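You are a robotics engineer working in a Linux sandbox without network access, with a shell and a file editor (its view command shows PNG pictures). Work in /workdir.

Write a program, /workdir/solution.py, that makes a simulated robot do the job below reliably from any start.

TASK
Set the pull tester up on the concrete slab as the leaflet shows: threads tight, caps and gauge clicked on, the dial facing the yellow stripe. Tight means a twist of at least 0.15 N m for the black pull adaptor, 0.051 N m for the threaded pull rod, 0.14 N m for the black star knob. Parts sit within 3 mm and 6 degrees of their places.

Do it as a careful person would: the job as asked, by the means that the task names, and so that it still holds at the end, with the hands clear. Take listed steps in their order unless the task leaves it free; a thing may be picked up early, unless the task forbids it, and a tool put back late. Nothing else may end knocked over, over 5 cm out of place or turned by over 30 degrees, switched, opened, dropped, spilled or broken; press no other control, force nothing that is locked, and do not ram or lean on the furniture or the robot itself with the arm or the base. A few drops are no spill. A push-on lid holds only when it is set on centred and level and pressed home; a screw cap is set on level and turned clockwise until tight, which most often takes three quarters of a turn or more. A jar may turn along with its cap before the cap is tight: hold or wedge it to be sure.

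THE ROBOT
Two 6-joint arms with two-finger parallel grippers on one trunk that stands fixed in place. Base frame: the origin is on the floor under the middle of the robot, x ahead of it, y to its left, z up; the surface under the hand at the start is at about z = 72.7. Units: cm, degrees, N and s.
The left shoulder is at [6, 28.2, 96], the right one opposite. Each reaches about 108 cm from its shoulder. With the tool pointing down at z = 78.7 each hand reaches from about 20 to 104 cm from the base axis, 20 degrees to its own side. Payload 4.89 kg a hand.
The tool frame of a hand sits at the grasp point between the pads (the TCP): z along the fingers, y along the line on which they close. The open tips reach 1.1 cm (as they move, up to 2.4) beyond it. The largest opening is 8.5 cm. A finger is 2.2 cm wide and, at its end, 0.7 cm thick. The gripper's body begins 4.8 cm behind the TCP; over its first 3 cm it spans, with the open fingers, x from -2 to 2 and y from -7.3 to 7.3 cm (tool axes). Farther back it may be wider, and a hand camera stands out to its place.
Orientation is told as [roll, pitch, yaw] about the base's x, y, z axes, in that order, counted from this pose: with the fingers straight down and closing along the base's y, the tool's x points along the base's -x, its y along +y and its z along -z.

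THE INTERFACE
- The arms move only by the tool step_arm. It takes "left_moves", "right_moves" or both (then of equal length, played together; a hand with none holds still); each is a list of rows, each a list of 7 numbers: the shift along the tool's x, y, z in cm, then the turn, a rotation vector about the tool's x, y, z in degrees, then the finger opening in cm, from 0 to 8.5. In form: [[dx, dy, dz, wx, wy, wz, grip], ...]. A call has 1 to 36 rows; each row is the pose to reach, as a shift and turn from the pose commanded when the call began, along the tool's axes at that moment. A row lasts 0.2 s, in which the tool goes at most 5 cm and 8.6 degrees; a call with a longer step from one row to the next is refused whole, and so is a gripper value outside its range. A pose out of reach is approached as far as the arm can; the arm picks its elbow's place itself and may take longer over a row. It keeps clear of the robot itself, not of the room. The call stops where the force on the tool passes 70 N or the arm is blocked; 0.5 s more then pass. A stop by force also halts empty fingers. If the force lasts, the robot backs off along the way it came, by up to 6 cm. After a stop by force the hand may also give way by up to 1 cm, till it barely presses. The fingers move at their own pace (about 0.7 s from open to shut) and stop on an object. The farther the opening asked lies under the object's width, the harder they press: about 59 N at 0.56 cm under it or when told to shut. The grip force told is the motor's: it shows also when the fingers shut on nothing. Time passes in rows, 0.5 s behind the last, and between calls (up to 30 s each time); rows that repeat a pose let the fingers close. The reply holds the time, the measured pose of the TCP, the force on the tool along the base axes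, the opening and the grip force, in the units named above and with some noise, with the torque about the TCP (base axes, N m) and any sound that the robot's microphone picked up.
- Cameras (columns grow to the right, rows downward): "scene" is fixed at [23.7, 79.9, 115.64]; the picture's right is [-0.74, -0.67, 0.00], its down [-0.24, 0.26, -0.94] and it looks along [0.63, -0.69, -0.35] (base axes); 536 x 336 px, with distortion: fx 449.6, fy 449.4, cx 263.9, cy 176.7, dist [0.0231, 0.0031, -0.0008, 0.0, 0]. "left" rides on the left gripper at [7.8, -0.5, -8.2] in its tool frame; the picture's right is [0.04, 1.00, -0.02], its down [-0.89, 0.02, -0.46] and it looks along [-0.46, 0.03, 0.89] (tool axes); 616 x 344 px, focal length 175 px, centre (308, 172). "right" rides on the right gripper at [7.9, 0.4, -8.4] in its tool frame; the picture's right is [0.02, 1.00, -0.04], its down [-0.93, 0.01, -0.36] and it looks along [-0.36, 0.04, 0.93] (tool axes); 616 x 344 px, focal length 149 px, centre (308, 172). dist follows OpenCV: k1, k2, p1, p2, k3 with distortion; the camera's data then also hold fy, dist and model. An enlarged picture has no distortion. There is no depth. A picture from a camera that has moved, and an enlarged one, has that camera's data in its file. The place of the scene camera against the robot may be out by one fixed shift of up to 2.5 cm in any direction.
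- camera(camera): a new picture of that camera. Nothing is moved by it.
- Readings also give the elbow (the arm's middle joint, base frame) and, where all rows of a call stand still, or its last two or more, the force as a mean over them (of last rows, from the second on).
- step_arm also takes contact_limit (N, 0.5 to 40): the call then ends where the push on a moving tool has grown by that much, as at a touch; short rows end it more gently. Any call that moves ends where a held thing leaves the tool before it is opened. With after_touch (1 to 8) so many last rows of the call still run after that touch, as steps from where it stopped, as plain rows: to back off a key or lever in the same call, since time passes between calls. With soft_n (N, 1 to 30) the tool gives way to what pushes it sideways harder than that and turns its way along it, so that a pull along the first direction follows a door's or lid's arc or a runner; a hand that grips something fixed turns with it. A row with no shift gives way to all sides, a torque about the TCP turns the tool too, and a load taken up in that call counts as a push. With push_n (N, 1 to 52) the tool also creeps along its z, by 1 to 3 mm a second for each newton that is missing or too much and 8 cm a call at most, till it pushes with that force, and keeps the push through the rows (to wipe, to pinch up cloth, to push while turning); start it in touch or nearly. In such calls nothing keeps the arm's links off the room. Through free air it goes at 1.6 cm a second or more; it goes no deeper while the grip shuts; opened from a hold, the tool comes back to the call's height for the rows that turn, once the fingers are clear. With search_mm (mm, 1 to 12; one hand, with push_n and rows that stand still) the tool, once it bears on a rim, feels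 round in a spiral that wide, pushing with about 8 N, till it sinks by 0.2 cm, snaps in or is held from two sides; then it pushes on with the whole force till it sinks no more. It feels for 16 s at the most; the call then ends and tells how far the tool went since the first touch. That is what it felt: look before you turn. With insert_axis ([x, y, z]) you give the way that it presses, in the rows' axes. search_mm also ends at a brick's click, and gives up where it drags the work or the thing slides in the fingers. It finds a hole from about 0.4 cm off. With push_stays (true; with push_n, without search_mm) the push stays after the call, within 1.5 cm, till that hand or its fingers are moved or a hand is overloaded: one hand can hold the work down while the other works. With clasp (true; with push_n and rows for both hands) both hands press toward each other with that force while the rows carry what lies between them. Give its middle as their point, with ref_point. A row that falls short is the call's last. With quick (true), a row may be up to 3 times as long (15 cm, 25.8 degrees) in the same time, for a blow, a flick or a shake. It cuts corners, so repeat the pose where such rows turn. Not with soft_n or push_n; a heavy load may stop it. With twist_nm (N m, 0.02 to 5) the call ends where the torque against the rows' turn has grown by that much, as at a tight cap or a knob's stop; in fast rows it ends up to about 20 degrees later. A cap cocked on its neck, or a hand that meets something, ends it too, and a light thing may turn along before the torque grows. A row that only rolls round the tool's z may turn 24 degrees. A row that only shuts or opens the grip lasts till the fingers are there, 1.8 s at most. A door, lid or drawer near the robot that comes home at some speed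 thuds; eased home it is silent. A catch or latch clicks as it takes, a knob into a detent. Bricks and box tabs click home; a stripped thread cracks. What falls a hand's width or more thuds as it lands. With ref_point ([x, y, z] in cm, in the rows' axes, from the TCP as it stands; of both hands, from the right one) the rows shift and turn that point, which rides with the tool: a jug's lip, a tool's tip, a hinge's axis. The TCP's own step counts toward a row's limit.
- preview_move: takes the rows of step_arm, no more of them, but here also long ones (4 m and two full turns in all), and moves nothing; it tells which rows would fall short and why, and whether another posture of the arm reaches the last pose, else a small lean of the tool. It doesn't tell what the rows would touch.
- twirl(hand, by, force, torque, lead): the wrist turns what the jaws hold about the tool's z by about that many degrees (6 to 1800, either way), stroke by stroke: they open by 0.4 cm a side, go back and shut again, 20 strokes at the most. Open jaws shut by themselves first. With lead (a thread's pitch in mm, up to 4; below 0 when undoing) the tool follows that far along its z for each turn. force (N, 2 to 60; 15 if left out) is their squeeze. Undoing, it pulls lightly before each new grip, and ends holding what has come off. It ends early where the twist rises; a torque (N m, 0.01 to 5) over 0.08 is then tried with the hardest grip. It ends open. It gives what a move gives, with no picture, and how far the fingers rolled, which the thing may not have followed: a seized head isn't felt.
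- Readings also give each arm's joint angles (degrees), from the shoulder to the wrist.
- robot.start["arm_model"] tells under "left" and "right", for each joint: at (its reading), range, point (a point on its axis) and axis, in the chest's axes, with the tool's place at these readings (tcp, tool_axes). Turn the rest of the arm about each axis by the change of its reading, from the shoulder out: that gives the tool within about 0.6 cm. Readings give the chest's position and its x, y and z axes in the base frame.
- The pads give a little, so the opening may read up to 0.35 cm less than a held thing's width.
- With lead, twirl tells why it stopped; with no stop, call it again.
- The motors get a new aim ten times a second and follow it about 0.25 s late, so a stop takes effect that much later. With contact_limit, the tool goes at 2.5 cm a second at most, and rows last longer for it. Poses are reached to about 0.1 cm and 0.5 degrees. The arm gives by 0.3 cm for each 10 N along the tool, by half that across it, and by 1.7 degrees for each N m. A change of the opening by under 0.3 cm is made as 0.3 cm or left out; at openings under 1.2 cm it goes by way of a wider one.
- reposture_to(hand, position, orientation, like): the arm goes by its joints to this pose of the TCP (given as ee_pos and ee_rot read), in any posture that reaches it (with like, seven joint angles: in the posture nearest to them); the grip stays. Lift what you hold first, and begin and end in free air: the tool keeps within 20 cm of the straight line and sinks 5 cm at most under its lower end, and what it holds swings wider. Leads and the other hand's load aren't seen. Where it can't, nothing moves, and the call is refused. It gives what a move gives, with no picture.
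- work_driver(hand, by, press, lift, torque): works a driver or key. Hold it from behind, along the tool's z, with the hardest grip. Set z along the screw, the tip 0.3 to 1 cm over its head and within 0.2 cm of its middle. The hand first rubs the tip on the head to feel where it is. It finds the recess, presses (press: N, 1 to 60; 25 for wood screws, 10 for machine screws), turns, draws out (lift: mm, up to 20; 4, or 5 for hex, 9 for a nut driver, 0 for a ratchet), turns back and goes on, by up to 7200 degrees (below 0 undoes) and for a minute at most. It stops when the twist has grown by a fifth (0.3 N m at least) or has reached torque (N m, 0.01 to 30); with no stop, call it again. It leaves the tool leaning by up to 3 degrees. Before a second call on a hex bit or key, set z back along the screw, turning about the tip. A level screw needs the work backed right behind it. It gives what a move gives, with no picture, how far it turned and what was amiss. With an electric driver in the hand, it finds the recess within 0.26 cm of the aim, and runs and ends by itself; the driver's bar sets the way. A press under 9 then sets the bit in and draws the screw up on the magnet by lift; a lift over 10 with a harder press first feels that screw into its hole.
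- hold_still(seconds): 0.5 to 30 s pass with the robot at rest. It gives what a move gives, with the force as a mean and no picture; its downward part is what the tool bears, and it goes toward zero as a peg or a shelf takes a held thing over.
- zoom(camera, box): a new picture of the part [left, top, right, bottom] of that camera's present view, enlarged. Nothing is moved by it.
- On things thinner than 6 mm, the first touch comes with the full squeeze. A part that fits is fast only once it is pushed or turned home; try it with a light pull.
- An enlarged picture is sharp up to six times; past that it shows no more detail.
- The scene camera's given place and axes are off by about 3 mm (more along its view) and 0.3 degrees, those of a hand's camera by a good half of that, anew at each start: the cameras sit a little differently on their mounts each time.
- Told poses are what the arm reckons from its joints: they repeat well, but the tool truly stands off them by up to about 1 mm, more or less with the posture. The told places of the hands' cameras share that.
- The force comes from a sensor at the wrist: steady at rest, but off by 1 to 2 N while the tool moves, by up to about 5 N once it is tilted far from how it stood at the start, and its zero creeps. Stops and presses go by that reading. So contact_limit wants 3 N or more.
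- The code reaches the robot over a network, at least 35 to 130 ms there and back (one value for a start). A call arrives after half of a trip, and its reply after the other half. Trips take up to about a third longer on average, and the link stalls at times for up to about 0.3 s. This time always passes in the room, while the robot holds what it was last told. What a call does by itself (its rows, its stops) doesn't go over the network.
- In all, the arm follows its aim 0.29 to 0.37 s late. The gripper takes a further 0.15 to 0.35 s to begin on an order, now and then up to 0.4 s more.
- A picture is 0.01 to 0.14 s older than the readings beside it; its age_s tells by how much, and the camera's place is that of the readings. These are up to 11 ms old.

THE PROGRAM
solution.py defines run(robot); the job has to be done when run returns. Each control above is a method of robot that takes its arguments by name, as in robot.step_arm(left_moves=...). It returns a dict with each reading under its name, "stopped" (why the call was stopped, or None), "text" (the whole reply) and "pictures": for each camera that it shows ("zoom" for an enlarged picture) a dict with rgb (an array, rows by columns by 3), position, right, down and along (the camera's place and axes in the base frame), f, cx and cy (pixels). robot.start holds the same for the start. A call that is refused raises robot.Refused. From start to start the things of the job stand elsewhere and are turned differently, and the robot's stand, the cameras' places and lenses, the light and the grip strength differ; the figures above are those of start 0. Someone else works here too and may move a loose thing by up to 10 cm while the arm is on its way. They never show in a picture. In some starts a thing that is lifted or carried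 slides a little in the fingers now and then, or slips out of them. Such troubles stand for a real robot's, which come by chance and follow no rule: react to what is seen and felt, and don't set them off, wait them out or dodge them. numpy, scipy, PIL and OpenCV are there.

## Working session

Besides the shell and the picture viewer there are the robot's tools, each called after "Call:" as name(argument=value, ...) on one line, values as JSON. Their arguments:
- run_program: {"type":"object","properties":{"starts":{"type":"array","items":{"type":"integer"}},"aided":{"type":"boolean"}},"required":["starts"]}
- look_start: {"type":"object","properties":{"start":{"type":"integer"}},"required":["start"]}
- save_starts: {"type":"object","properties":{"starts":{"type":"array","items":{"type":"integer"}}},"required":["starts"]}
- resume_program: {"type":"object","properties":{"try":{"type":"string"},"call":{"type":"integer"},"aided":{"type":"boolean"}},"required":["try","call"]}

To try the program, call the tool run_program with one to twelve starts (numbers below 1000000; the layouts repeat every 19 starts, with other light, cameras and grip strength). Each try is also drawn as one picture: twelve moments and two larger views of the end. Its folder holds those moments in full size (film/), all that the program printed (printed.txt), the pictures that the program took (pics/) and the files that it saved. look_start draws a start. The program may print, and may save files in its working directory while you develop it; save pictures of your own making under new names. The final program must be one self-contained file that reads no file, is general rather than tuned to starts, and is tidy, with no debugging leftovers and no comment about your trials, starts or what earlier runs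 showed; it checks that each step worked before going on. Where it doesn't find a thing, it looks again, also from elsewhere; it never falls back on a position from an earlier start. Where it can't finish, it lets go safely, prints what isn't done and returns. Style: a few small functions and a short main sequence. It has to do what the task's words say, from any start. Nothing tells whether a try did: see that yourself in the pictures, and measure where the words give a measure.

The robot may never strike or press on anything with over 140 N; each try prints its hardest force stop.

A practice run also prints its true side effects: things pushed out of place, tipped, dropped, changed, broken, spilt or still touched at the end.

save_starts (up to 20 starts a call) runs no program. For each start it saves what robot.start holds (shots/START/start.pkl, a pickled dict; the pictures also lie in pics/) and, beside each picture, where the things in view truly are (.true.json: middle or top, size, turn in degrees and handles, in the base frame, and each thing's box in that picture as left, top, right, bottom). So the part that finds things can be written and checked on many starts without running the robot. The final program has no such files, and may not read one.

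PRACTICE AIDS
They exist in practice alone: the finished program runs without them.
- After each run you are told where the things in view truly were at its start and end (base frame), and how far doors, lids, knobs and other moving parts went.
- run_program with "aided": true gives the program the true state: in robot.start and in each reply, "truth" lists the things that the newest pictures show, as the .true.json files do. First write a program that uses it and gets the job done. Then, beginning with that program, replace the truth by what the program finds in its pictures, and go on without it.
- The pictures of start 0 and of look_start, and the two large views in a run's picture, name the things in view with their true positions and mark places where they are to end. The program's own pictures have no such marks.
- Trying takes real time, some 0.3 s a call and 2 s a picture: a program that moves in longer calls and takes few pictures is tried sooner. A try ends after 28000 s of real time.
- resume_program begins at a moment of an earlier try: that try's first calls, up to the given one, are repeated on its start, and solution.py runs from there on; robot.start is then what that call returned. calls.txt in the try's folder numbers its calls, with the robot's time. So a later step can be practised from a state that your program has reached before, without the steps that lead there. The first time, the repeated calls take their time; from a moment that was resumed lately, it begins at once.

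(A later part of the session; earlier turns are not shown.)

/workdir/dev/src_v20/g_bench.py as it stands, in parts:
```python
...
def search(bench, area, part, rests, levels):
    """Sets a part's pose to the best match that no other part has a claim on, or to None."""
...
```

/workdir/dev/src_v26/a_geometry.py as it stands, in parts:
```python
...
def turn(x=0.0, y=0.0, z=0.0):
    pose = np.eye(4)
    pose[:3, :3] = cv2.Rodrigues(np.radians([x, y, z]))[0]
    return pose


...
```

Call:
run_program(starts=[0,9,2,5,12,3,8,15,17,18], aided=true)

```text
start 0: the program ran to its end; ended at 1724 s after 718 calls; force stops 0; side effects: pt wheel was turned back after it was tightened; picture: runs/026_start0/film.png
truly, at the start (base frame, cm): tester foot plate middle [68.5, 33.5, 73.3], turned 132.0 degrees; red tester bridge middle [84.7, 42.2, 73.8], turned 170.0 degrees; blue load cell middle [88.2, 28.5, 74.1], turned 166.0 degrees; tester leg middle [92.0, -13.8, 79.1], turned 112.0 degrees; bearing washer middle [83.6, -20.7, 74.7], turned -93.0 degrees; tester leg middle [91.9, -19.4, 79.1], turned 110.0 degrees; bearing washer middle [83.4, -27.4, 74.7], turned 95.0 degrees; brass ball cage middle [83.8, -14.0, 74.7], turned -89.0 degrees; black pull adaptor middle [97.6, -6.1, 74.3], turned 5.0 degrees; threaded pull rod middle [91.7, -25.1, 80.6], turned 53.0 degrees; black star knob middle [71.4, -33.2, 75.3], turned -92.0 degrees; load gauge middle [105.1, -11.6, 73.8], turned 20.0 degrees; black leg cap middle [65.3, -9.6, 73.6], turned 97.0 degrees; black leg cap middle [105.5, 6.6, 73.6], turned -83.0 degrees; concrete test slab middle [85.1, 8.4, 76.6], turned -84.0 degrees; tester parts board middle [83.0, -22.7, 74.1], turned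 -92.0 degrees
truly, at the end (base frame, cm): tester foot plate middle [85.1, 8.2, 79.5], turned 95.0 degrees; red tester bridge middle [85.1, 8.1, 87.1], turned 95.0 degrees; blue load cell middle [82.6, 8.0, 89.1], turned -86.0 degrees; tester leg middle [85.7, 1.2, 83.8], turned 139.0 degrees; bearing washer middle [85.2, 8.2, 91.9], turned -88.0 degrees; tester leg middle [84.5, 15.1, 83.8], turned 139.0 degrees; bearing washer middle [85.2, 8.2, 90.8], turned 108.0 degrees; brass ball cage middle [85.2, 8.2, 91.4], turned -90.0 degrees; black pull adaptor middle [85.1, 8.2, 80.5], turned -110.0 degrees; threaded pull rod middle [85.1, 8.2, 87.2], turned 158.0 degrees; black star knob middle [85.1, 8.2, 94.7], turned -27.0 degrees; load gauge middle [78.8, 7.7, 93.0], turned -85.0 degrees; black leg cap middle [84.5, 15.1, 88.5], turned 87.0 degrees; black leg cap middle [85.7, 1.2, 88.5], turned 14.0 degrees

start 9: the program ran to its end; ended at 1652 s after 713 calls; force stops 0; side effects: none; picture: runs/026_start9/film.png
truly, at the start (base frame, cm): tester foot plate middle [72.9, 29.5, 73.3], turned -111.0 degrees; red tester bridge middle [84.7, 33.9, 73.7], turned -98.0 degrees; blue load cell middle [96.3, 33.4, 74.1], turned 78.0 degrees; tester leg middle [88.2, -14.5, 79.4], turned 175.0 degrees; bearing washer middle [79.6, -15.1, 74.7], turned 110.0 degrees; tester leg middle [88.3, -20.4, 79.4], turned 177.0 degrees; bearing washer middle [79.7, -29.2, 74.7], turned 75.0 degrees; brass ball cage middle [79.6, -22.1, 74.8], turned -83.0 degrees; black pull adaptor middle [70.2, 3.4, 74.3], turned -1.0 degrees; threaded pull rod middle [88.3, -26.4, 80.9], turned 174.0 degrees; black star knob middle [93.7, -46.1, 74.3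], turned -82.0 degrees; load gauge middle [98.0, -22.9, 73.8], turned 123.0 degrees; black leg cap middle [73.6, -43.2, 73.5], turned -10.0 degrees; black leg cap middle [67.9, -12.6, 74.5], turned -126.0 degrees; tester parts board middle [79.1, -24.3, 74.1], turned -89.0 degrees; concrete test slab middle [84.2, 6.0, 76.7], turned -76.0 degrees
truly, at the end (base frame, cm): tester foot plate middle [83.9, 5.7, 79.7], turned 103.0 degrees; red tester bridge middle [83.9, 5.7, 87.8], turned 102.0 degrees; blue load cell middle [81.2, 5.2, 89.9], turned -78.0 degrees; tester leg middle [82.3, 12.9, 84.3], turned -160.0 degrees; bearing washer middle [83.9, 5.7, 91.7], turned 164.0 degrees; tester leg middle [85.5, -1.4, 84.3], turned -151.0 degrees; bearing washer middle [83.9, 5.7, 92.8], turned 103.0 degrees; brass ball cage middle [83.9, 5.7, 92.3], turned -43.0 degrees; black pull adaptor middle [83.8, 5.7, 80.8], turned -151.0 degrees; threaded pull rod middle [83.8, 5.7, 88.0], turned 115.0 degrees; black star knob middle [83.8, 5.7, 94.8], turned 152.0 degrees; load gauge middle [77.4, 4.3, 94.0], turned -77.0 degrees; black leg cap middle [85.5, -1.4, 89.3], turned 46.0 degrees; black leg cap middle [82.3, 12.9, 89.3], turned -128.0 degrees

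start 2: the program ran to its end; ended at 1583 s after 741 calls; force stops 0; side effects: none; picture: runs/026_start2/film.png
truly, at the start (base frame, cm): tester foot plate middle [52.1, 45.7, 73.6], turned -109.0 degrees; red tester bridge middle [67.7, 37.9, 74.1], turned 71.0 degrees; blue load cell middle [77.0, 28.5, 74.5], turned 50.0 degrees; tester leg middle [74.5, -11.7, 79.8], turned 67.0 degrees; bearing washer middle [65.7, -19.0, 75.1], turned 104.0 degrees; tester leg middle [74.3, -17.6, 79.8], turned 172.0 degrees; bearing washer middle [65.5, -26.0, 75.1], turned 89.0 degrees; brass ball cage middle [65.9, -12.0, 75.1], turned -108.0 degrees; black pull adaptor middle [85.4, 18.5, 74.7], turned 22.0 degrees; threaded pull rod middle [74.2, -23.5, 81.3], turned 48.0 degrees; black star knob middle [54.3, -40.2, 74.7], turned -145.0 degrees; load gauge middle [69.9, -40.1, 74.2], turned -61.0 degrees; black leg cap middle [47.6, -24.5, 73.9], turned 123.0 degrees; black leg cap middle [57.2, -16.5, 74.9], turned -173.0 degrees; tester parts board middle [65.1, -21.1, 74.4], turned -92.0 degrees; concrete test slab middle [67.4, 10.8, 77.1], turned -65.0 degrees
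truly, at the end (base frame, cm): tester foot plate middle [67.6, 11.0, 80.1], turned 115.0 degrees; red tester bridge middle [67.6, 11.1, 88.1], turned -66.0 degrees; blue load cell middle [65.0, 9.9, 90.2], turned -66.0 degrees; tester leg middle [70.7, 4.4, 84.6], turned 125.0 degrees; bearing washer middle [67.5, 11.0, 93.2], turned 126.0 degrees; tester leg middle [64.6, 17.8, 84.6], turned -145.0 degrees; bearing washer middle [67.6, 11.0, 92.0], turned 108.0 degrees; brass ball cage middle [67.6, 10.9, 92.6], turned -95.0 degrees; black pull adaptor middle [67.6, 11.0, 81.2], turned -91.0 degrees; threaded pull rod middle [67.6, 11.0, 88.3], turned 80.0 degrees; black star knob middle [67.6, 11.0, 95.2], turned -158.0 degrees; load gauge middle [61.5, 8.3, 94.4], turned -65.0 degrees; black leg cap middle [64.6, 17.8, 89.6], turned -171.0 degrees; black leg cap middle [70.6, 4.4, 89.6], turned -105.0 degrees

start 5: the program ran to its end; ended at 1556 s after 716 calls; force stops 0; side effects: none; picture: runs/026_start5/film.png
truly, at the start (base frame, cm): tester foot plate middle [53.5, 34.6, 73.7], turned -116.0 degrees; red tester bridge middle [64.4, 36.7, 74.1], turned -90.0 degrees; blue load cell middle [76.9, 24.9, 74.4], turned -55.0 degrees; tester leg middle [77.2, -11.9, 79.0], turned 77.0 degrees; bearing washer middle [70.2, -18.9, 75.0], turned -76.0 degrees; tester leg middle [77.9, -22.1, 79.0], turned -3.0 degrees; bearing washer middle [70.6, -24.8, 75.0], turned 116.0 degrees; brass ball cage middle [69.8, -12.8, 75.0], turned 76.0 degrees; black pull adaptor middle [88.0, -32.1, 74.6], turned -24.0 degrees; threaded pull rod middle [77.6, -17.0, 80.3], turned -54.0 degrees; black star knob middle [61.1, -37.8, 74.6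], turned -80.0 degrees; load gauge middle [71.8, -36.7, 74.2], turned 50.0 degrees; black leg cap middle [82.9, -12.1, 73.9], turned 141.0 degrees; black leg cap middle [55.9, 6.8, 73.9], turned -155.0 degrees; tester parts board middle [69.9, -20.7, 74.4], turned -86.0 degrees; concrete test slab middle [69.2, 9.1, 76.7], turned -112.0 degrees
truly, at the end (base frame, cm): tester foot plate middle [69.4, 9.6, 79.3], turned -112.0 degrees; red tester bridge middle [69.4, 9.6, 86.2], turned -112.0 degrees; blue load cell middle [67.2, 10.5, 88.0], turned -113.0 degrees; tester leg middle [71.8, 15.4, 83.2], turned 85.0 degrees; bearing washer middle [69.3, 9.6, 89.5], turned -63.0 degrees; tester leg middle [67.0, 3.8, 83.2], turned 17.0 degrees; bearing washer middle [69.3, 9.6, 90.6], turned 136.0 degrees; brass ball cage middle [69.3, 9.6, 90.0], turned 83.0 degrees; black pull adaptor middle [69.3, 9.6, 80.2], turned -177.0 degrees; threaded pull rod middle [69.3, 9.6, 86.4], turned -95.0 degrees; black star knob middle [69.3, 9.6, 92.3], turned 135.0 degrees; load gauge middle [64.1, 11.9, 91.6], turned -113.0 degrees; black leg cap middle [71.8, 15.4, 87.5], turned 168.0 degrees; black leg cap middle [67.0, 3.8, 87.5], turned -109.0 degrees

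start 12: the program ran to its end; ended at 1778 s after 740 calls; force stops 0; side effects: none; picture: runs/026_start12/film.png
truly, at the start (base frame, cm): tester foot plate middle [30.6, 23.1, 73.0], turned 85.0 degrees; red tester bridge middle [41.8, 30.6, 73.4], turned -91.0 degrees; blue load cell middle [60.4, 23.9, 73.8], turned 86.0 degrees; tester leg middle [50.8, -20.1, 79.0], turned -169.0 degrees; bearing washer middle [41.2, -26.1, 74.4], turned 80.0 degrees; tester leg middle [49.9, -25.9, 79.0], turned -106.0 degrees; bearing washer middle [40.1, -32.9, 74.4], turned -105.0 degrees; brass ball cage middle [42.3, -19.3, 74.4], turned -96.0 degrees; black pull adaptor middle [42.5, -47.2, 74.0], turned -26.0 degrees; threaded pull rod middle [48.9, -31.7, 80.5], turned 140.0 degrees; black star knob middle [31.0, 0.1, 74.0], turned -82.0 degrees; load gauge middle [34.5, -22.3, 74.4], turned -28.0 degrees; black leg cap middle [58.2, -7.3, 73.2], turned 172.0 degrees; black leg cap middle [23.5, -41.0, 73.2], turned 124.0 degrees; concrete test slab middle [46.2, 1.4, 76.4], turned -93.0 degrees; pull tester leaflet middle [79.1, 9.0, 85.3], turned -93.0 degrees
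truly, at the end (base frame, cm): tester foot plate middle [45.7, 1.0, 79.3], turned 82.0 degrees; red tester bridge middle [45.8, 1.0, 87.2], turned 81.0 degrees; blue load cell middle [43.0, 1.4, 89.3], turned -99.0 degrees; tester leg middle [46.8, 8.1, 83.8], turned -159.0 degrees; bearing washer middle [45.7, 1.0, 92.2], turned 95.0 degrees; tester leg middle [44.7, -6.1, 83.8], turned -74.0 degrees; bearing washer middle [45.7, 1.0, 91.0], turned -76.0 degrees; brass ball cage middle [45.7, 1.0, 91.6], turned -85.0 degrees; black pull adaptor middle [45.7, 1.0, 80.4], turned -165.0 degrees; threaded pull rod middle [45.7, 1.0, 87.4], turned -87.0 degrees; black star knob middle [45.6, 1.0, 94.2], turned -67.0 degrees; load gauge middle [39.2, 2.0, 93.4], turned -99.0 degrees; black leg cap middle [44.7, -6.1, 88.7], turned 29.0 degrees; black leg cap middle [46.8, 8.1, 88.7], turned 171.0 degrees; tester parts board middle [40.4, -28.1, 73.8], turned -99.0 degrees

start 3: the program ran to its end; ended at 2186 s after 852 calls; force stops 0; side effects: none; picture: runs/026_start3/film.png
truly, at the start (base frame, cm): tester foot plate middle [45.8, 26.5, 73.1], turned -93.0 degrees; red tester bridge middle [61.8, 41.0, 73.5], turned 144.0 degrees; blue load cell middle [64.0, 30.7, 73.9], turned -127.0 degrees; tester leg middle [67.3, -18.9, 78.4], turned -106.0 degrees; bearing washer middle [60.0, -17.2, 74.4], turned 69.0 degrees; tester leg middle [65.9, -23.8, 78.4], turned -106.0 degrees; bearing washer middle [56.6, -28.9, 74.4], turned -106.0 degrees; brass ball cage middle [58.3, -23.1, 74.4], turned 64.0 degrees; black pull adaptor middle [77.0, 0.7, 74.0], turned 160.0 degrees; threaded pull rod middle [64.5, -28.8, 79.7], turned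 -129.0 degrees; black star knob middle [45.3, -22.3, 74.0], turned -47.0 degrees; load gauge middle [79.1, -16.0, 73.6], turned -46.0 degrees; black leg cap middle [48.9, 0.5, 73.3], turned 85.0 degrees; black leg cap middle [40.7, -2.2, 73.3], turned 15.0 degrees; concrete test slab middle [59.4, 8.1, 76.1], turned -55.0 degrees; tester parts board middle [57.3, -24.7, 73.8], turned -106.0 degrees
truly, at the end (base frame, cm): tester foot plate middle [59.7, 8.0, 78.7], turned 106.0 degrees; red tester bridge middle [59.8, 8.0, 85.7], turned 105.0 degrees; blue load cell middle [57.4, 7.4, 87.5], turned -75.0 degrees; tester leg middle [58.0, 14.1, 82.7], turned -81.0 degrees; bearing washer middle [59.7, 7.9, 90.1], turned 67.0 degrees; tester leg middle [61.4, 1.9, 82.7], turned -141.0 degrees; bearing washer middle [59.7, 7.9, 89.1], turned -90.0 degrees; brass ball cage middle [59.7, 7.9, 89.6], turned 90.0 degrees; black pull adaptor middle [59.7, 7.9, 79.7], turned -86.0 degrees; threaded pull rod middle [59.7, 7.9, 85.9], turned 156.0 degrees; black star knob middle [59.7, 7.9, 91.8], turned 114.0 degrees; load gauge middle [54.1, 6.5, 91.1], turned -74.0 degrees; black leg cap middle [61.4, 1.9, 87.0], turned 23.0 degrees; black leg cap middle [58.0, 14.1, 87.0], turned 22.0 degrees; tester parts board middle [57.3, -24.7, 73.8], turned -106.0 degrees

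start 8: the program ran to its end; ended at 3013 s after 1119 calls; force stops 0; side effects: none; picture: runs/026_start8/film.png
truly, at the start (base frame, cm): tester foot plate middle [59.1, 19.7, 73.6], turned 108.0 degrees; red tester bridge middle [75.9, 27.7, 74.1], turned -135.0 degrees; blue load cell middle [91.2, 16.1, 74.4], turned 165.0 degrees; tester leg middle [94.1, -24.1, 79.1], turned 147.0 degrees; bearing washer middle [86.4, -25.2, 74.9], turned -91.0 degrees; tester leg middle [94.5, -29.4, 79.1], turned -126.0 degrees; bearing washer middle [87.4, -37.8, 74.9], turned -75.0 degrees; brass ball cage middle [86.9, -31.5, 75.0], turned -92.0 degrees; black pull adaptor middle [60.8, 7.5, 74.6], turned -85.0 degrees; threaded pull rod middle [95.0, -34.7, 80.5], turned -11.0 degrees; black star knob middle [67.0, -23.9, 74.6], turned 88.0 degrees; load gauge middle [79.0, -45.8, 75.0], turned 165.0 degrees; black leg cap middle [81.7, -37.9, 74.7], turned -72.0 degrees; black leg cap middle [87.9, -12.0, 73.9], turned 22.0 degrees; concrete test slab middle [71.6, 0.0, 76.7], turned -126.0 degrees; tester parts board middle [86.6, -33.5, 74.3], turned -85.0 degrees
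truly, at the end (base frame, cm): tester foot plate middle [70.4, 0.8, 79.4], turned -128.0 degrees; red tester bridge middle [70.4, 0.9, 86.7], turned -129.0 degrees; blue load cell middle [68.3, 2.5, 88.5], turned -128.0 degrees; tester leg middle [74.5, 6.0, 83.5], turned -171.0 degrees; bearing washer middle [70.3, 0.8, 90.1], turned -76.0 degrees; tester leg middle [66.3, -4.3, 83.5], turned -104.0 degrees; bearing washer middle [70.3, 0.8, 91.2], turned -54.0 degrees; brass ball cage middle [70.3, 0.8, 90.7], turned -54.0 degrees; black pull adaptor middle [70.3, 0.8, 80.4], turned -5.0 degrees; threaded pull rod middle [70.3, 0.8, 86.9], turned -76.0 degrees; black star knob middle [70.3, 0.8, 93.0], turned 102.0 degrees; load gauge middle [65.6, 4.6, 92.3], turned -129.0 degrees; black leg cap middle [74.5, 6.0, 88.0], turned -57.0 degrees; black leg cap middle [66.3, -4.3, 88.0], turned 33.0 degrees

start 15: the program ran to its end; ended at 2064 s after 806 calls; force stops 0; side effects: none; picture: runs/026_start15/film.png
truly, at the start (base frame, cm): tester foot plate middle [80.3, 24.6, 73.8], turned 85.0 degrees; red tester bridge middle [66.9, 22.2, 74.2], turned -107.0 degrees; blue load cell middle [56.6, 27.7, 74.6], turned -32.0 degrees; tester leg middle [78.3, -22.0, 79.7], turned -16.0 degrees; bearing washer middle [69.8, -28.9, 75.2], turned -85.0 degrees; tester leg middle [77.8, -33.4, 79.7], turned 174.0 degrees; bearing washer middle [69.4, -35.6, 75.2], turned 105.0 degrees; brass ball cage middle [70.0, -22.2, 75.2], turned -90.0 degrees; black pull adaptor middle [89.7, -18.9, 74.8], turned 141.0 degrees; threaded pull rod middle [78.1, -27.7, 81.1], turned 48.0 degrees; black star knob middle [85.0, -41.5, 74.8], turned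 177.0 degrees; load gauge middle [77.8, -50.1, 74.3], turned -74.0 degrees; black leg cap middle [72.7, -40.4, 75.0], turned 38.0 degrees; black leg cap middle [62.2, -52.3, 74.0], turned -52.0 degrees; tester parts board middle [69.1, -30.9, 74.5], turned -93.0 degrees; concrete test slab middle [75.1, -3.5, 77.1], turned -93.0 degrees
truly, at the end (base frame, cm): tester foot plate middle [75.2, -1.5, 80.0], turned -96.0 degrees; red tester bridge middle [75.2, -1.5, 87.7], turned -96.0 degrees; blue load cell middle [72.6, -1.2, 89.7], turned -96.0 degrees; tester leg middle [76.0, 5.5, 84.3], turned 23.0 degrees; bearing washer middle [75.2, -1.4, 92.6], turned -58.0 degrees; tester leg middle [74.4, -8.4, 84.3], turned -140.0 degrees; bearing washer middle [75.2, -1.4, 91.4], turned 115.0 degrees; brass ball cage middle [75.2, -1.4, 92.0], turned -119.0 degrees; black pull adaptor middle [75.2, -1.4, 81.1], turned 94.0 degrees; threaded pull rod middle [75.2, -1.4, 87.9], turned -135.0 degrees; black star knob middle [75.2, -1.4, 94.5], turned -91.0 degrees; load gauge middle [68.9, -0.7, 93.7], turned -96.0 degrees; black leg cap middle [76.0, 5.5, 89.2], turned 87.0 degrees; black leg cap middle [74.4, -8.4, 89.2], turned 9.0 degrees

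start 17: the program ran to its end; ended at 1698 s after 775 calls; force stops 0; side effects: none; picture: runs/026_start17/film.png
truly, at the start (base frame, cm): tester foot plate middle [36.8, 22.7, 72.8], turned 85.0 degrees; red tester bridge middle [52.7, 31.3, 73.3], turned -108.0 degrees; blue load cell middle [63.5, 38.3, 73.6], turned 56.0 degrees; tester leg middle [62.6, -15.3, 78.1], turned 51.0 degrees; bearing washer middle [56.0, -9.6, 74.1], turned -81.0 degrees; tester leg middle [61.8, -20.3, 78.1], turned 39.0 degrees; bearing washer middle [55.0, -15.5, 74.1], turned -79.0 degrees; brass ball cage middle [54.1, -21.5, 74.1], turned 72.0 degrees; black pull adaptor middle [45.0, 16.4, 73.8], turned -18.0 degrees; threaded pull rod middle [63.4, -10.2, 79.4], turned -175.0 degrees; black star knob middle [47.3, -40.9, 73.8], turned 51.0 degrees; load gauge middle [59.1, -35.8, 73.3], turned 87.0 degrees; black leg cap middle [37.8, -11.2, 73.1], turned -95.0 degrees; black leg cap middle [41.7, 6.9, 73.1], turned 63.0 degrees; concrete test slab middle [62.4, 11.3, 75.8], turned -132.0 degrees; pull tester leaflet middle [88.8, 23.1, 85.9], turned -85.0 degrees
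truly, at the end (base frame, cm): tester foot plate middle [62.5, 11.6, 78.4], turned -132.0 degrees; red tester bridge middle [62.5, 11.7, 85.3], turned -132.0 degrees; blue load cell middle [38.0, 7.9, 76.6], turned -120.0 degrees; tester leg middle [66.7, 16.4, 82.3], turned 105.0 degrees; bearing washer middle [56.0, -9.6, 74.1], turned -81.0 degrees; tester leg middle [58.3, 7.0, 82.3], turned 64.0 degrees; bearing washer middle [55.0, -15.5, 74.1], turned -79.0 degrees; brass ball cage middle [54.1, -21.5, 74.1], turned 72.0 degrees; black pull adaptor middle [62.4, 11.6, 79.4], turned 133.0 degrees; threaded pull rod middle [62.4, 11.6, 85.5], turned 47.0 degrees; black star knob middle [47.3, -40.9, 73.8], turned 51.0 degrees; load gauge middle [59.1, -35.8, 73.3], turned 87.0 degrees; black leg cap middle [66.7, 16.4, 86.7], turned -88.0 degrees; black leg cap middle [58.3, 7.0, 86.7], turned 97.0 degrees; tester parts board middle [54.3, -17.3, 73.5], turned -99.0 degrees

start 18: the program ran to its end; ended at 1689 s after 770 calls; force stops 0; side effects: none; picture: runs/026_start18/film.png
truly, at the start (base frame, cm): tester foot plate middle [36.3, 29.2, 74.6], turned 85.0 degrees; red tester bridge middle [52.8, 32.9, 75.0], turned -67.0 degrees; blue load cell middle [63.8, 30.8, 75.3], turned 51.0 degrees; tester leg middle [56.5, -16.3, 79.8], turned -87.0 degrees; bearing washer middle [49.5, -23.2, 75.8], turned 74.0 degrees; tester leg middle [56.8, -21.4, 79.8], turned 14.0 degrees; bearing washer middle [49.8, -29.2, 75.8], turned -76.0 degrees; brass ball cage middle [49.1, -17.2, 75.9], turned -80.0 degrees; black pull adaptor middle [32.5, 6.9, 75.5], turned -172.0 degrees; threaded pull rod middle [57.1, -26.5, 81.1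], turned 107.0 degrees; black star knob middle [67.3, -17.6, 75.5], turned -92.0 degrees; load gauge middle [62.3, -29.5, 75.2], turned 90.0 degrees; black leg cap middle [38.5, -5.2, 74.8], turned 26.0 degrees; black leg cap middle [41.9, 3.8, 74.8], turned -8.0 degrees; concrete test slab middle [60.2, 5.1, 77.5], turned -49.0 degrees; tester parts board middle [49.1, -25.1, 75.2], turned -87.0 degrees
truly, at the end (base frame, cm): tester foot plate middle [59.9, 5.5, 80.1], turned -54.0 degrees; red tester bridge middle [59.9, 5.5, 87.0], turned -54.0 degrees; blue load cell middle [57.9, 4.1, 88.8], turned -54.0 degrees; tester leg middle [63.6, 0.5, 84.0], turned -108.0 degrees; bearing washer middle [59.9, 5.5, 90.3], turned 86.0 degrees; tester leg middle [56.2, 10.7, 84.0], turned -44.0 degrees; bearing washer middle [59.9, 5.5, 91.3], turned -56.0 degrees; brass ball cage middle [59.9, 5.5, 90.8], turned -86.0 degrees; black pull adaptor middle [59.9, 5.5, 81.1], turned 132.0 degrees; threaded pull rod middle [59.9, 5.5, 87.2], turned -86.0 degrees; black star knob middle [59.9, 5.5, 93.1], turned -64.0 degrees; load gauge middle [55.2, 2.1, 92.4], turned -54.0 degrees; black leg cap middle [56.2, 10.6, 88.3], turned 36.0 degrees; black leg cap middle [63.6, 0.5, 88.3], turned -4.0 degrees; tester parts board middle [49.1, -25.1, 75.3], turned -87.0 degrees
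```

```bash
cd /workdir; for s in 0 9 2 5 12 3 8 15 17 18; do echo "-- $s: $(grep -h '^The \|^Giving\|^END\|^Looking' runs/026_start$s/log.txt | uniq -c | sed -E 's/^ +//; s/^1 //' | tr '\n' '|' | cut -c1-700)"; done; awk '/^== 12/{f=1} /^== 13/{f=0} f' runs/026_start0/log.txt | tail -17 | sed -E "s/(left|right) joints allow a turn[^]]*\]//; s/, /,/g; s/ +/ /g; s/; the comm.*//" | cut -c1-190
```

```text
-- 0: The pull tester is set up.|END done|
-- 9: The pull tester is set up.|END done|
-- 2: The cap: it doesn't lie as it did.|The pull tester is set up.|END done|
-- 5: The gauge: it doesn't lie as it did.|The pull tester is set up.|END done|
-- 12: The pull tester is set up.|END done|
-- 3: The adaptor: it doesn't lie as it did.|The star knob: its thread didn't come tight.|The pull tester is set up.|END done|
-- 8: 3 The adaptor: it slipped out of the fingers.|The adaptor: it doesn't sit in its place.|The adaptor: the slab isn't where it was.|The pull tester is set up.|END done|
-- 15: The bridge: it slipped out of the fingers.|The star knob: it doesn't sit in its place.|The pull tester is set up.|END done|
-- 17: The load cell: it slipped out of the fingers.|The load cell: it doesn't go down onto its place.|6 The load cell: it doesn't lie as it did.|Giving up, since the load cell can't be put in place. Not in place: load cell, washer, ball cage, washer, star knob, gauge.|END done|
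-- 18: The foot plate: it didn't get onto its seat.|The cap: it didn't get onto its seat.|The pull tester is set up.|END done|
 . 635 1528.3 l [85.07,7.57,97.2] [0.4,0.4,87.8] F [7.9,0.1,1.1] T -0.05 g 5.64 58.2 
 . 636 1538.6 l {'twist_nm': 0.14} [85.08,8.61,97.1] [0.7,1.5,-89.8] F [5.3,25.1,2.7] T 0.06 g 5.64 58.2 
 . 637 1541.2 l [85.11,8.78,97.12] [0.6,1.0,-89.9] F [0.1,0.0,-0.1] T 0.01 g 6.39 0.0 
 . 638 1545.9 l [84.72,7.0,96.93] [0.2,0.5,66.4] F [0.2,0.4,0.4] T -0.02 g 6.39 0.0 
 . 639 1547.5 l [84.7,6.9,96.96] [0.7,0.5,90.0] F [0.6,0.9,-0.2] T 0.0 g 6.39 0.1 
 . 640 1549.2 l [85.03,6.76,97.15] [0.0,0.7,89.5] F [11.8,-3.8,2.9] T -0.16 g 4.87 16.3 
 . 641 1551.5 l {'twist_nm': 0.14} [84.4,6.93,97.15] [0.7,0.7,57.9] F [-2.0,0.9,0.8] T 0.0 g 4.87 16.4 stopped in row 8 (left hand): the torque grew by the amount asked
 . 642 1553.2 l [84.45,6.89,97.14] [0.6,0.7,58.0] F [0.5,0.1,0.9] T -0.03 g 5.52 0.0 
 . 643 1555.2 l [84.39,6.92,97.17] [0.7,0.7,58.0] F [-1.3,0.6,3.3] T 0.01 g 4.87 58.0 
 . 644 1563.5 l {'twist_nm': 0.28} [84.26,7.04,97.17] [1.0,0.8,48.5] F [-10.2,5.2,3.3] T 0.16 g 4.87 57.7 
 . 645 1572.3 l {'twist_nm': 0.13} [84.12,7.16,97.16] [1.1,0.9,38.5] F [-14.2,8.6,1.9] T 0.24 g 4.87 58.0 
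 . 646 1579.4 l {'twist_nm': 0.08} [83.99,7.3,97.16] [1.0,0.9,32.8] F [-8.5,6.7,3.3] T 0.11 g 4.87 58.2 stopped in row 22 (left hand): the torque grew by the amount asked
 tighten [646 t=1579 cpu=0.1] True [-0.24 -0.2 0.11]
 . 647 1582.5 l [83.95,7.34,97.16] [0.8,0.8,32.9] F [0.4,0.4,-0.2] T 0.0 g 6.48 0.1 
 . 648 1583.8 l [84.1,7.19,99.58] [1.3,0.9,32.9] F [0.1,-0.2,-0.2] T -0.02 g 6.48 0.2 
 follow_slab [649 t=1584 cpu=0.3] left q 0.52 moved [ 0.02 -0. ] 0.06 err [(([ 0.02,-0.06]),(0.0))]
 confirm [650 t=1584 cpu=0.4] star knob q 0.27 off [-0.01 -0.01 -0.14] yaw 28.3 tilt 0.0 err [ 0.01 -0.05 -1.1 ] true tilt 0 []
```

```bash
cd /workdir && cat > st.sh <<'E'
#!/bin/bash
# st.sh RUN PART [width]: log of one part, short
awk -v p="== $2 " '/^== /{f=index($0,p)==1} f' /workdir/runs/$1/log.txt | sed -E "s/(left|right) joints allow a turn[^]]*\]//; s/, /,/g; s/ +/ /g; s/; the comm.*//; s/^ \. ([0-9]+) [0-9.]+/\1/; s/stopped in row [0-9]+ \((left|right) hand\): the (force|torque)[^;]*/STOP/; s/ t=[0-9]+ cpu=[0-9.]+//; s/\{'twist_nm': ([0-9.]+)\}/tw\1/; s/\{'contact_limit': ([0-9.]+)\}/cl\1/; s/the (left|right) tool went since the first touch/went/" | cut -c1-${3:-150}
E
chmod +x st.sh; ./st.sh 026_start0 12 | head -64
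```

```text
== 12 star knob call 589 t=1405.0
 plan_seating [589] star knob right grasp [-0.15 0.08 2.98] pick [ 71.22 -33.09 76.58] yaw -31.6 tilt 15.0 put [84.96 8.08 95.09] yaw 19.8 tilt 15.0
590 r [84.91,8.18,98.47] [-0.2,-14.8,20.0] F [1.5,1.2,-0.8] T -0.04 g 4.84 0.1 
591 r [71.26,-33.08,98.58] [-0.1,-14.8,-31.5] F [1.5,-0.4,-0.6] T -0.01 g 6.45 0.1 
592 r [71.25,-33.08,80.4] [-0.1,-14.8,-31.5] F [1.1,-0.5,-0.2] T 0.01 g 6.45 0.1 
 inspect [593] star knob q [0.69 0.69 0.16] [ 71.49 -33.21 73.6 ] yaw -1.9 tilt 0.0 err [ 0.09 -0.01 -0.07] true tilt 0
594 r [71.36,-33.1,80.4] [-0.1,-14.8,-31.9] F [1.4,-0.9,-0.1] T 0.01 g 6.45 0.1 
595 r cl6 [71.38,-33.11,76.61] [-0.1,-14.8,-32.0] F [1.2,-0.3,-0.3] T -0.01 g 6.45 0.1 
596 r [71.39,-33.12,76.6] [-0.2,-14.8,-31.9] F [1.2,-0.5,-0.2] T -0.01 g 4.87 57.3 
598 r [71.31,-33.08,80.37] [0.2,-15.4,-32.0] F [1.1,-0.9,-1.6] T 0.0 g 4.87 56.8 
599 r [71.17,-33.05,98.81] [0.2,-15.4,-32.0] F [1.4,-0.7,-1.8] T -0.02 g 4.87 56.9 
600 r [84.85,8.09,98.88] [-0.1,-14.8,20.0] F [1.6,1.2,-1.7] T -0.02 g 4.87 57.1 
 sight_load [601] star knob q [0.68 0.69 0.69] [0. 0. 0.] [ 0. -0. -0.] err [0.08 0.03 0.01] true tilt 0
602 r [84.87,8.14,97.2] [-0.1,-14.8,19.9] F [1.4,1.3,-1.5] T -0.02 g 4.87 56.2 
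603 r cl3.5 [85.02,8.16,96.38] [-0.2,-14.8,19.9] F [3.2,1.8,-3.9] T -0.02 g 4.87 56.7 STOP
 lower [603] True off [0.03 0.07 1.27]
604 r [84.93,8.09,96.59] [-0.2,-14.8,19.9] F [1.4,1.3,-0.8] T -0.03 g 6.45 0.1 
605 r [84.56,7.81,100.34] [-0.2,-14.8,19.9] F [1.5,1.4,-0.9] T -0.04 g 6.45 0.1 
606 r [81.13,5.62,110.0] [-0.2,-14.8,19.9] F [1.7,1.1,-1.2] T -0.04 g 6.45 0.0 
607 r [36.94,-29.01,109.69] [0.6,-0.1,0.1] F [0.2,0.6,0.0] T 0.0 g 8.53 0.0 
608 l [80.92,9.8,110.14] [0.1,0.0,-40.1] F [-0.3,0.4,0.2] T 0.0 g 6.45 0.1 
609 l [85.09,8.12,99.65] [0.1,0.0,-40.1] F [-0.3,0.2,0.6] T 0.03 g 6.45 0.1 
 follow_slab [610] left q 0.55 moved [-0.02 0.01] 0.16 err [(([ 0. ,-0.06]),(-0.0))]
611 l [85.09,8.13,99.65] [0.1,0.0,-40.1] F [-0.8,-0.3,0.5] T 0.02 g 6.45 0.0 
612 l cl6 [85.04,8.14,97.38] [0.1,0.0,-40.1] F [0.1,0.5,0.3] T 0.0 g 6.45 0.1 
613 l [85.04,8.14,97.38] [0.1,0.0,-40.1] F [0.3,0.7,0.3] T 0.0 g 6.45 0.0 
614 l [85.06,8.14,97.37] [0.2,-0.1,79.8] F [0.2,0.2,-0.3] T 0.02 g 6.45 0.1 
615 l [85.07,8.15,97.39] [0.2,-0.1,79.8] F [0.7,0.1,0.2] T 0.01 g 4.96 16.4 
616 l tw0.14 [85.13,8.2,97.3] [0.4,0.1,-98.2] F [2.4,2.6,1.7] T -0.01 g 4.96 15.9 
617 l [85.12,8.16,97.26] [0.0,-0.3,-98.2] F [0.4,0.9,-0.1] T -0.02 g 6.39 0.0 
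618 l [85.02,8.11,97.29] [-0.4,-0.4,58.7] F [0.3,0.3,-0.6] T 0.01 g 6.39 0.0 
619 l [85.01,8.11,97.28] [-0.2,-0.1,81.9] F [0.2,0.2,0.0] T 0.02 g 6.39 0.1 
620 l [85.05,8.1,97.31] [-0.3,-0.2,81.9] F [3.4,0.4,0.7] T 0.01 g 4.96 16.9 
621 l tw0.14 [85.1,8.21,97.23] [0.0,0.2,-96.0] F [5.4,3.5,0.6] T 0.01 g 4.96 16.6 
622 l [85.11,8.22,97.23] [0.0,0.2,-96.1] F [1.6,0.6,0.4] T -0.02 g 6.39 0.1 
623 l [84.96,8.1,97.17] [0.2,0.3,60.4] F [0.1,0.7,-0.3] T 0.0 g 6.39 0.1 
624 l [84.95,8.07,97.19] [0.2,0.3,83.7] F [0.4,-0.1,0.4] T 0.0 g 6.39 0.2 
625 l [85.09,8.1,97.25] [0.1,0.4,84.2] F [3.0,0.7,2.8] T -0.02 g 4.93 16.2 
626 l tw0.14 [85.1,8.25,97.18] [0.2,0.9,-94.1] F [5.5,5.4,3.1] T 0.02 g 4.93 16.1 
627 l [85.11,8.26,97.18] [0.2,0.8,-94.2] F [1.1,-0.6,1.1] T 0.01 g 6.32 0.1 
628 l [84.91,7.97,97.09] [0.0,0.4,62.5] F [0.1,-0.1,0.6] T -0.01 g 6.32 0.1 
629 l [84.83,7.9,97.11] [0.0,0.4,85.8] F [1.0,0.1,0.1] T -0.01 g 6.32 0.2 
630 l [85.07,7.95,97.23] [-0.2,0.5,85.8] F [4.2,-0.7,1.4] T -0.03 g 4.87 16.0 
631 l tw0.14 [85.12,8.37,97.16] [0.0,1.0,-91.9] F [5.9,12.9,2.5] T 0.02 g 4.87 16.4 
632 l [85.13,8.46,97.12] [0.0,0.9,-92.0] F [0.3,0.6,0.1] T 0.0 g 6.32 0.1 
633 l [84.8,7.58,97.05] [0.4,0.7,64.6] F [0.7,1.2,-0.5] T 0.0 g 6.32 0.1 
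634 l [84.81,7.59,97.05] [0.8,0.5,87.9] F [0.2,0.3,0.0] T -0.01 g 6.32 0.1 
635 l [85.07,7.57,97.2] [0.4,0.4,87.8] F [7.9,0.1,1.1] T -0.05 g 5.64 58.2 
636 l tw0.14 [85.08,8.61,97.1] [0.7,1.5,-89.8] F [5.3,25.1,2.7] T 0.06 g 5.64 58.2 
637 l [85.11,8.78,97.12] [0.6,1.0,-89.9] F [0.1,0.0,-0.1] T 0.01 g 6.39 0.0 
638 l [84.72,7.0,96.93] [0.2,0.5,66.4] F [0.2,0.4,0.4] T -0.02 g 6.39 0.0 
639 l [84.7,6.9,96.96] [0.7,0.5,90.0] F [0.6,0.9,-0.2] T 0.0 g 6.39 0.1 
640 l [85.03,6.76,97.15] [0.0,0.7,89.5] F [11.8,-3.8,2.9] T -0.16 g 4.87 16.3 
641 l tw0.14 [84.4,6.93,97.15] [0.7,0.7,57.9] F [-2.0,0.9,0.8] T 0.0 g 4.87 16.4 STOP
642 l [84.45,6.89,97.14] [0.6,0.7,58.0] F [0.5,0.1,0.9] T -0.03 g 5.52 0.0 
643 l [84.39,6.92,97.17] [0.7,0.7,58.0] F [-1.3,0.6,3.3] T 0.01 g 4.87 58.0 
644 l tw0.28 [84.26,7.04,97.17] [1.0,0.8,48.5] F [-10.2,5.2,3.3] T 0.16 g 4.87 57.7 
645 l tw0.13 [84.12,7.16,97.16] [1.1,0.9,38.5] F [-14.2,8.6,1.9] T 0.24 g 4.87 58.0 
646 l tw0.08 [83.99,7.3,97.16] [1.0,0.9,32.8] F [-8.5,6.7,3.3] T 0.11 g 4.87 58.2 STOP
 tighten [646] True [-0.24 -0.2 0.11]
647 l [83.95,7.34,97.16] [0.8,0.8,32.9] F [0.4,0.4,-0.2] T 0.0 g 6.48 0.1 
648 l [84.1,7.19,99.58] [1.3,0.9,32.9] F [0.1,-0.2,-0.2] T -0.02 g 6.48 0.2 
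 follow_slab [649] left q 0.52 moved [ 0.02 -0. ] 0.06 err [(([ 0.02,-0.06]),(0.0))]
 confirm [650] star knob q 0.27 off [-0.01 -0.01 -0.14] yaw 28.3 tilt 0.0 err [ 0.01 -0.05 -1.1 ] true tilt 0 []
```

```bash
cd /workdir && grep -h "^  confirm" runs/02[26]*/log.txt | python3 -c "
import sys,re,collections
D=collections.defaultdict(list); Z=collections.defaultdict(list)
for l in sys.stdin:
    m=re.search(r'\] (.*) q ([\d.]+) off \[([^\]]*)\]',l)
    if m: D[m.group(1)].append(float(m.group(2))); Z[m.group(1)].append(float(m.group(3).split()[2]))
    else: print(l.strip())
for k,v in D.items(): print(k,sorted(v)[:6],sorted(v)[len(v)//2],'z',min(Z[k]),max(Z[k]))"; ./st.sh 026_start8 1 130 | grep -v "^[0-9]" | cut -c1-150; ./st.sh 026_start17 8 170 | grep -v "^[0-9]" | head -40
```

```text
confirm !! it doesn't sit in its place [347] fits [0.77 0.49 0.23]
confirm !! it doesn't sit in its place [684] fits [0.19 0.17 0.14]
confirm !! it doesn't sit in its place [483] fits [0.12 0.14 0.21]
confirm !! the slab isn't where it was [627] fits [0.73 0.53 0.16]
foot plate [0.36, 0.67, 0.68, 0.68, 0.68, 0.69] 0.71 z -0.02 0.15
adaptor [0.63, 0.64, 0.64, 0.66, 0.66, 0.66] 0.69 z -0.13 0.03
pull rod [0.5, 0.51, 0.51, 0.52, 0.53, 0.54] 0.55 z -0.02 0.15
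leg [0.56, 0.56, 0.61, 0.62, 0.62, 0.63] 0.72 z -0.14 0.18
bridge [0.47, 0.48, 0.54, 0.55, 0.56, 0.58] 0.6 z -0.08 0.06
cap [0.64, 0.68, 0.69, 0.7, 0.7, 0.7] 0.76 z -0.1 0.18
load cell [0.64, 0.66, 0.67, 0.67, 0.68, 0.68] 0.69 z -0.12 0.19
washer [0.5, 0.55, 0.56, 0.56, 0.57, 0.57] 0.66 z -0.18 0.15
ball cage [0.59, 0.65, 0.66, 0.67, 0.67, 0.68] 0.68 z -0.09 0.26
star knob [0.27, 0.47, 0.48, 0.53, 0.56, 0.61] 0.7 z -0.14 0.15
gauge [0.49, 0.63, 0.65, 0.65, 0.66, 0.67] 0.69 z -0.19 0.11
== 1 adaptor call 136 t=231.8
 plan_seating [136] adaptor left grasp [0. 0. 3.87] pick [60.83 7.57 76.92] yaw -60.1 tilt 0.0 put [71.53 0.03 82.71] yaw -20.7 ti
 inspect [140] adaptor q [0.73 0.75 0.4 ] [60.86 7.56 73.05] yaw 34.9 tilt 0.0 err [ 0.06 0.06 -0. ] true tilt 0
 sight_load [148] adaptor q [0.64 0.73 0.73] [0. 0. 0.] [-0. -0. -0.] err [0.04 0.04 0.06] true tilt 0
 lower [150] True off [-0.01 -0.05 1.21]
The adaptor: it slipped out of the fingers.
 follow_slab [171] left q 0.33 moved [-0.12 0.16] -0.88 err [(([ 0.01,-0.01]),(0.4))]
 follow_slab [174] left q 0.48 moved [ 0.01 -0.01] -0.01 err [(([ 0.02,-0.03]),(0.4))]
The adaptor: it slipped out of the fingers.
 follow_slab [215] left q 0.28 moved [0.01 0. ] 0.18 err [(([ 0.03,-0.03]),(0.6))]
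 follow_slab [218] left q 0.48 moved [-0.02 0. ] 0.03 err [(([ 0.02,-0.03]),(0.6))]
 tighten !! it slipped out of the fingers [341] fits [0.57 0.28 0.48]
The adaptor: it slipped out of the fingers.
 follow_slab [352] left q 0.31 moved [ 0.02 -0.01] -0.09 err [(([ 0.03,-0.03]),(0.5))]
 follow_slab [355] left q 0.46 moved [ 0. -0.04] -0.01 err [(([ 0.03,-0.07]),(0.5))]
 tighten [461] False [-0.11 -0.03 0.09]
 tighten [479] True [-0.05 0.02 0.01]
 follow_slab [482] left q 0.47 moved [-0.03 -0.04] -0.64 err [(([ 0. ,-0.11]),(-0.1))]
 confirm !! it doesn't sit in its place [483] fits [0.12 0.14 0.21]
The adaptor: it doesn't sit in its place.
 follow_slab [496] left q 0.35 moved [-0.03 0.05] 0.45 err [(([-0.02,-0.06]),(0.3))]
 matches [507] adaptor px5 q 0.62 [74. -6.4 80.19] yaw -157.3 tilt 98.0 err [ 0.01 -0.01 -0.02] true tilt 98
 matches [519] adaptor px10 q 0.60 [73.99 -6.24 80.19] yaw -157.5 tilt 98.0 err [-0. 0.14 -0.02] true tilt 98
 seek [519] adaptor [73.99 -6.24 80.19] yaw -157.5 tilt 98.0 err [-0. 0.14 -0.02] true tilt 98
 plan_seating [519] adaptor None
 plan_relay [519] adaptor right grasp [-1.5 0. 1.86] pick [75.88 -5.46 81.41] yaw 22.5 tilt 2.0 put [60.45 16.26 75.6 ] yaw 30.0 t
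 inspect [522] adaptor q [0.75 0.75 0.38] [74. -6.37 80.19] yaw -157.2 tilt 98.0 err [ 0.02 0.03 -0.02] true tilt 98
 sight_load [530] adaptor q [0.73 0.77 0.77] [0. 0. 0.] [ 0. -0. -0.] err [ 0.04 0.1 -0.04] true tilt 98
 lower [532] True off [ 0.04 0.01 -0.02]
 plan_seating [534] adaptor left grasp [-1.37 0. 3.49] pick [61.88 17.06 75.23] yaw 29.9 tilt 53.0 put [70.28 0.95 82.33] yaw -36.
 follow_slab [539] left q 0.58 moved [-0.02 -0.03] -0.42 err [(([-0.04,-0.1 ]),(-0.1))]
 inspect [542] adaptor q [0.8 0.82 0.55] [58.66 15.16 74.36] yaw -151.2 tilt 98.0 err [-0. 0.02 -0.05] true tilt 98
 sight_load [550] adaptor q [0.77 0.75 0.73] SLID [-0.03 0.03 0.11] [0.04 3.32 0.03] err [ 0.1 -0.1 -0.1] true tilt 0
 lower [552] True off [ 0.07 -0.02 0.69]
 follow_slab [558] left q 0.53 moved [-0.08 0.05] 0.32 err [(([-0.02,-0.05]),(0.2))]
 tighten [605] False [0.71 0.48 0.19]
 tighten [624] True [-0.01 -0.02 0.14]
 follow_slab !! the slab isn't where it was [627] fits [0.73 0.53 0.16]
 confirm !! the slab isn't where it was [627] fits [0.73 0.53 0.16]
The adaptor: the slab isn't where it was.
 follow_slab [639] left q 0.20 moved [-0.9 0.66] -1.20 err [(([0.08,0.01]),(0.0))]
 follow_slab [642] left q 0.52 moved [-0.02 -0.08] -0.02 err [(([ 0.06,-0.07]),(-0.0))]
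 tighten [655] False [-0.12 0.08 0.1 ]
 tighten [667] True [-0.14 0.09 0.02]
 follow_slab [670] left q 0.53 moved [0.05 0.01] -0.29 err [(([ 0.11,-0.06]),(-0.3))]
 confirm [671] adaptor q 0.75 off [ 0.01 -0.02 0.01] yaw 4.3 tilt 0.0 err [ 0.09 -0.06 -0.1 ] true tilt 0 []
== 8 load cell call 428 t=909.5
 plan_seating [428] load cell left grasp [0. 0. 2.91] pick [61.33 39.57 75.11] yaw 146.7 tilt 0.0 put [62.3 11.39 88.64] yaw -42.3 tilt 0.0
 inspect [433] load cell q [0.7 0.7 0.59] [61.39 39.57 72.2 ] yaw -33.3 tilt 0.0 err [-0.13 -0.03 -0.1 ] true tilt 0
The load cell: it slipped out of the fingers.
 follow_slab [452] left q 0.20 moved [-0.02 0.03] 0.21 err [(([-0.12, 0.12]),(-0.1))]
 matches [462] load cell px5 q 0.58 [69.12 30.1 74.79] yaw -73.5 tilt 180.0 err [-0.21 0.03 -0.1 ] true tilt 180
 matches [472] load cell px6 q 0.66 [69.15 30.12 74.79] yaw -73.5 tilt 180.0 err [-0.18 0.05 -0.1 ] true tilt 180
 seek [472] load cell [69.15 30.12 74.79] yaw -73.5 tilt 180.0 err [-0.18 0.05 -0.1 ] true tilt 180
 plan_seating [472] load cell None
 plan_relay [472] load cell left grasp [-0. -0. 0.05] pick [69.15 30.12 74.74] yaw -73.5 tilt 0.0 put [35.95 9.18 74.75] yaw -30.0 tilt 0.0
 inspect [475] load cell q [0.74 0.76 0.51] [69.21 30.09 74.79] yaw -73.6 tilt 180.0 err [-0.12 0.02 -0.1 ] true tilt 180
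 sight_load [484] load cell q [0.66 0.74 0.74] [0. 0. 0.] [ 0. 0. -0.] err [-0.15 0.1 -0.09] true tilt 180
 lower [486] True off [-0.01 -0. 0.01]
 plan_seating [488] load cell None
 plan_relay [488] load cell left grasp [ 1.35 -0. 0.54] pick [37.11 8.5 74.27] yaw -30.1 tilt 55.0 put [37.34 8.38 75.41] yaw -30.0 tilt 35.0
 inspect [492] load cell q [0.66 0.68 0.52] [35.89 9.19 74.81] yaw -29.8 tilt 180.0 err [-0.16 0.11 -0.08] true tilt 180
 sight_load [499] load cell q [0.55 0.56 0.6 ] [0. 0. 0.] [ 0. -0. -0.] err [ 0.01 -0.01 -0.15] true tilt 90
 lower [501] True off [ 0.04 -0.04 -0.03]
 plan_seating [503] load cell left grasp [ 1.09 -0. 2.4 ] pick [39. 7.4 75.13] yaw -30.0 tilt 39.9 put [61.47 12.15 88.13] yaw -42.1 tilt 50.0
 follow_slab [506] left q 0.65 moved [ 0.03 -0.03] 0.07 err [(([-0.09, 0.09]),(0.0))]
 inspect [509] load cell q [0.63 0.66 0.58] [36.85 8.66 74.03] yaw -151.5 tilt 89.9 err [-0.14 0.11 -0.2 ] true tilt 90
 sight_load [518] load cell q [0.66 0.67 0.66] [0. 0. 0.] [-0. -0. 0.] err [ 0.05 -0.14 -0.16] true tilt 0
 lower [522] False off [0.07 0.16 0.37]
 sight_load [524] load cell q [0.68 0.68 0.67] [0. 0. 0.] [-0. -0. 0.] err [ 0.07 -0.11 -0.11] true tilt 0
 lower [528] False off [0.44 0.11 0.37]
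 sight_load [530] load cell q [0.68 0.68 0.68] [0. 0. 0.] [-0. -0. 0.] err [ 0.05 -0.07 -0.15] true tilt 0
 lower [536] False off [0.18 0.26 0.34]
The load cell: it doesn't go down onto its place.
 put_back [544] 
 follow_slab [554] left q 0.21 moved [0.04 0.36] -0.02 err [(([-0.05, 0.15]),(-0.0))]
 matches [563] load cell px5 q 0.50 [39.05 7.31 74.05] yaw -31.1 tilt 90.0 err [-0.06 0.08 -0.18] true tilt 90
 matches [574] load cell px6 q 0.52 [39.05 7.33 74.05] yaw -30.6 tilt 90.0 err [-0.07 0.09 -0.18] true tilt 90
 seek [574] load cell [39.05 7.33 74.05] yaw -30.6 tilt 90.0 err [-0.07 0.09 -0.18] true tilt 90
 plan_seating [574] load cell left grasp [ 1.24 -0. 2.2 ] pick [37.16 8.44 75.29] yaw -30.6 tilt 30.0 put [61.43 12.57 87.93] yaw 138.0 tilt 60.0
 follow_slab [577] left q 0.60 moved [ 0.07 -0.01] 0.23 err [(([0.01,0.13]),(0.2))]
 inspect !! it doesn't lie as it did [580] fits [0.48 0.49 0.66]
The load cell: it doesn't lie as it did.
 follow_slab [593] left q 0.21 moved [-0.07 0. ] -0.23 err [(([-0.05, 0.14]),(-0.0))]
 matches [603] load cell px5 q 0.51 [39.05 7.34 74.05] yaw -30.5 tilt 90.0 err [-0.07 0.1 -0.18] true tilt 90
 matches [612] load cell px6 q 0.54 [39.04 7.33 74.05] yaw -30.4 tilt 90.0 err [-0.08 0.09 -0.18] true tilt 90
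```

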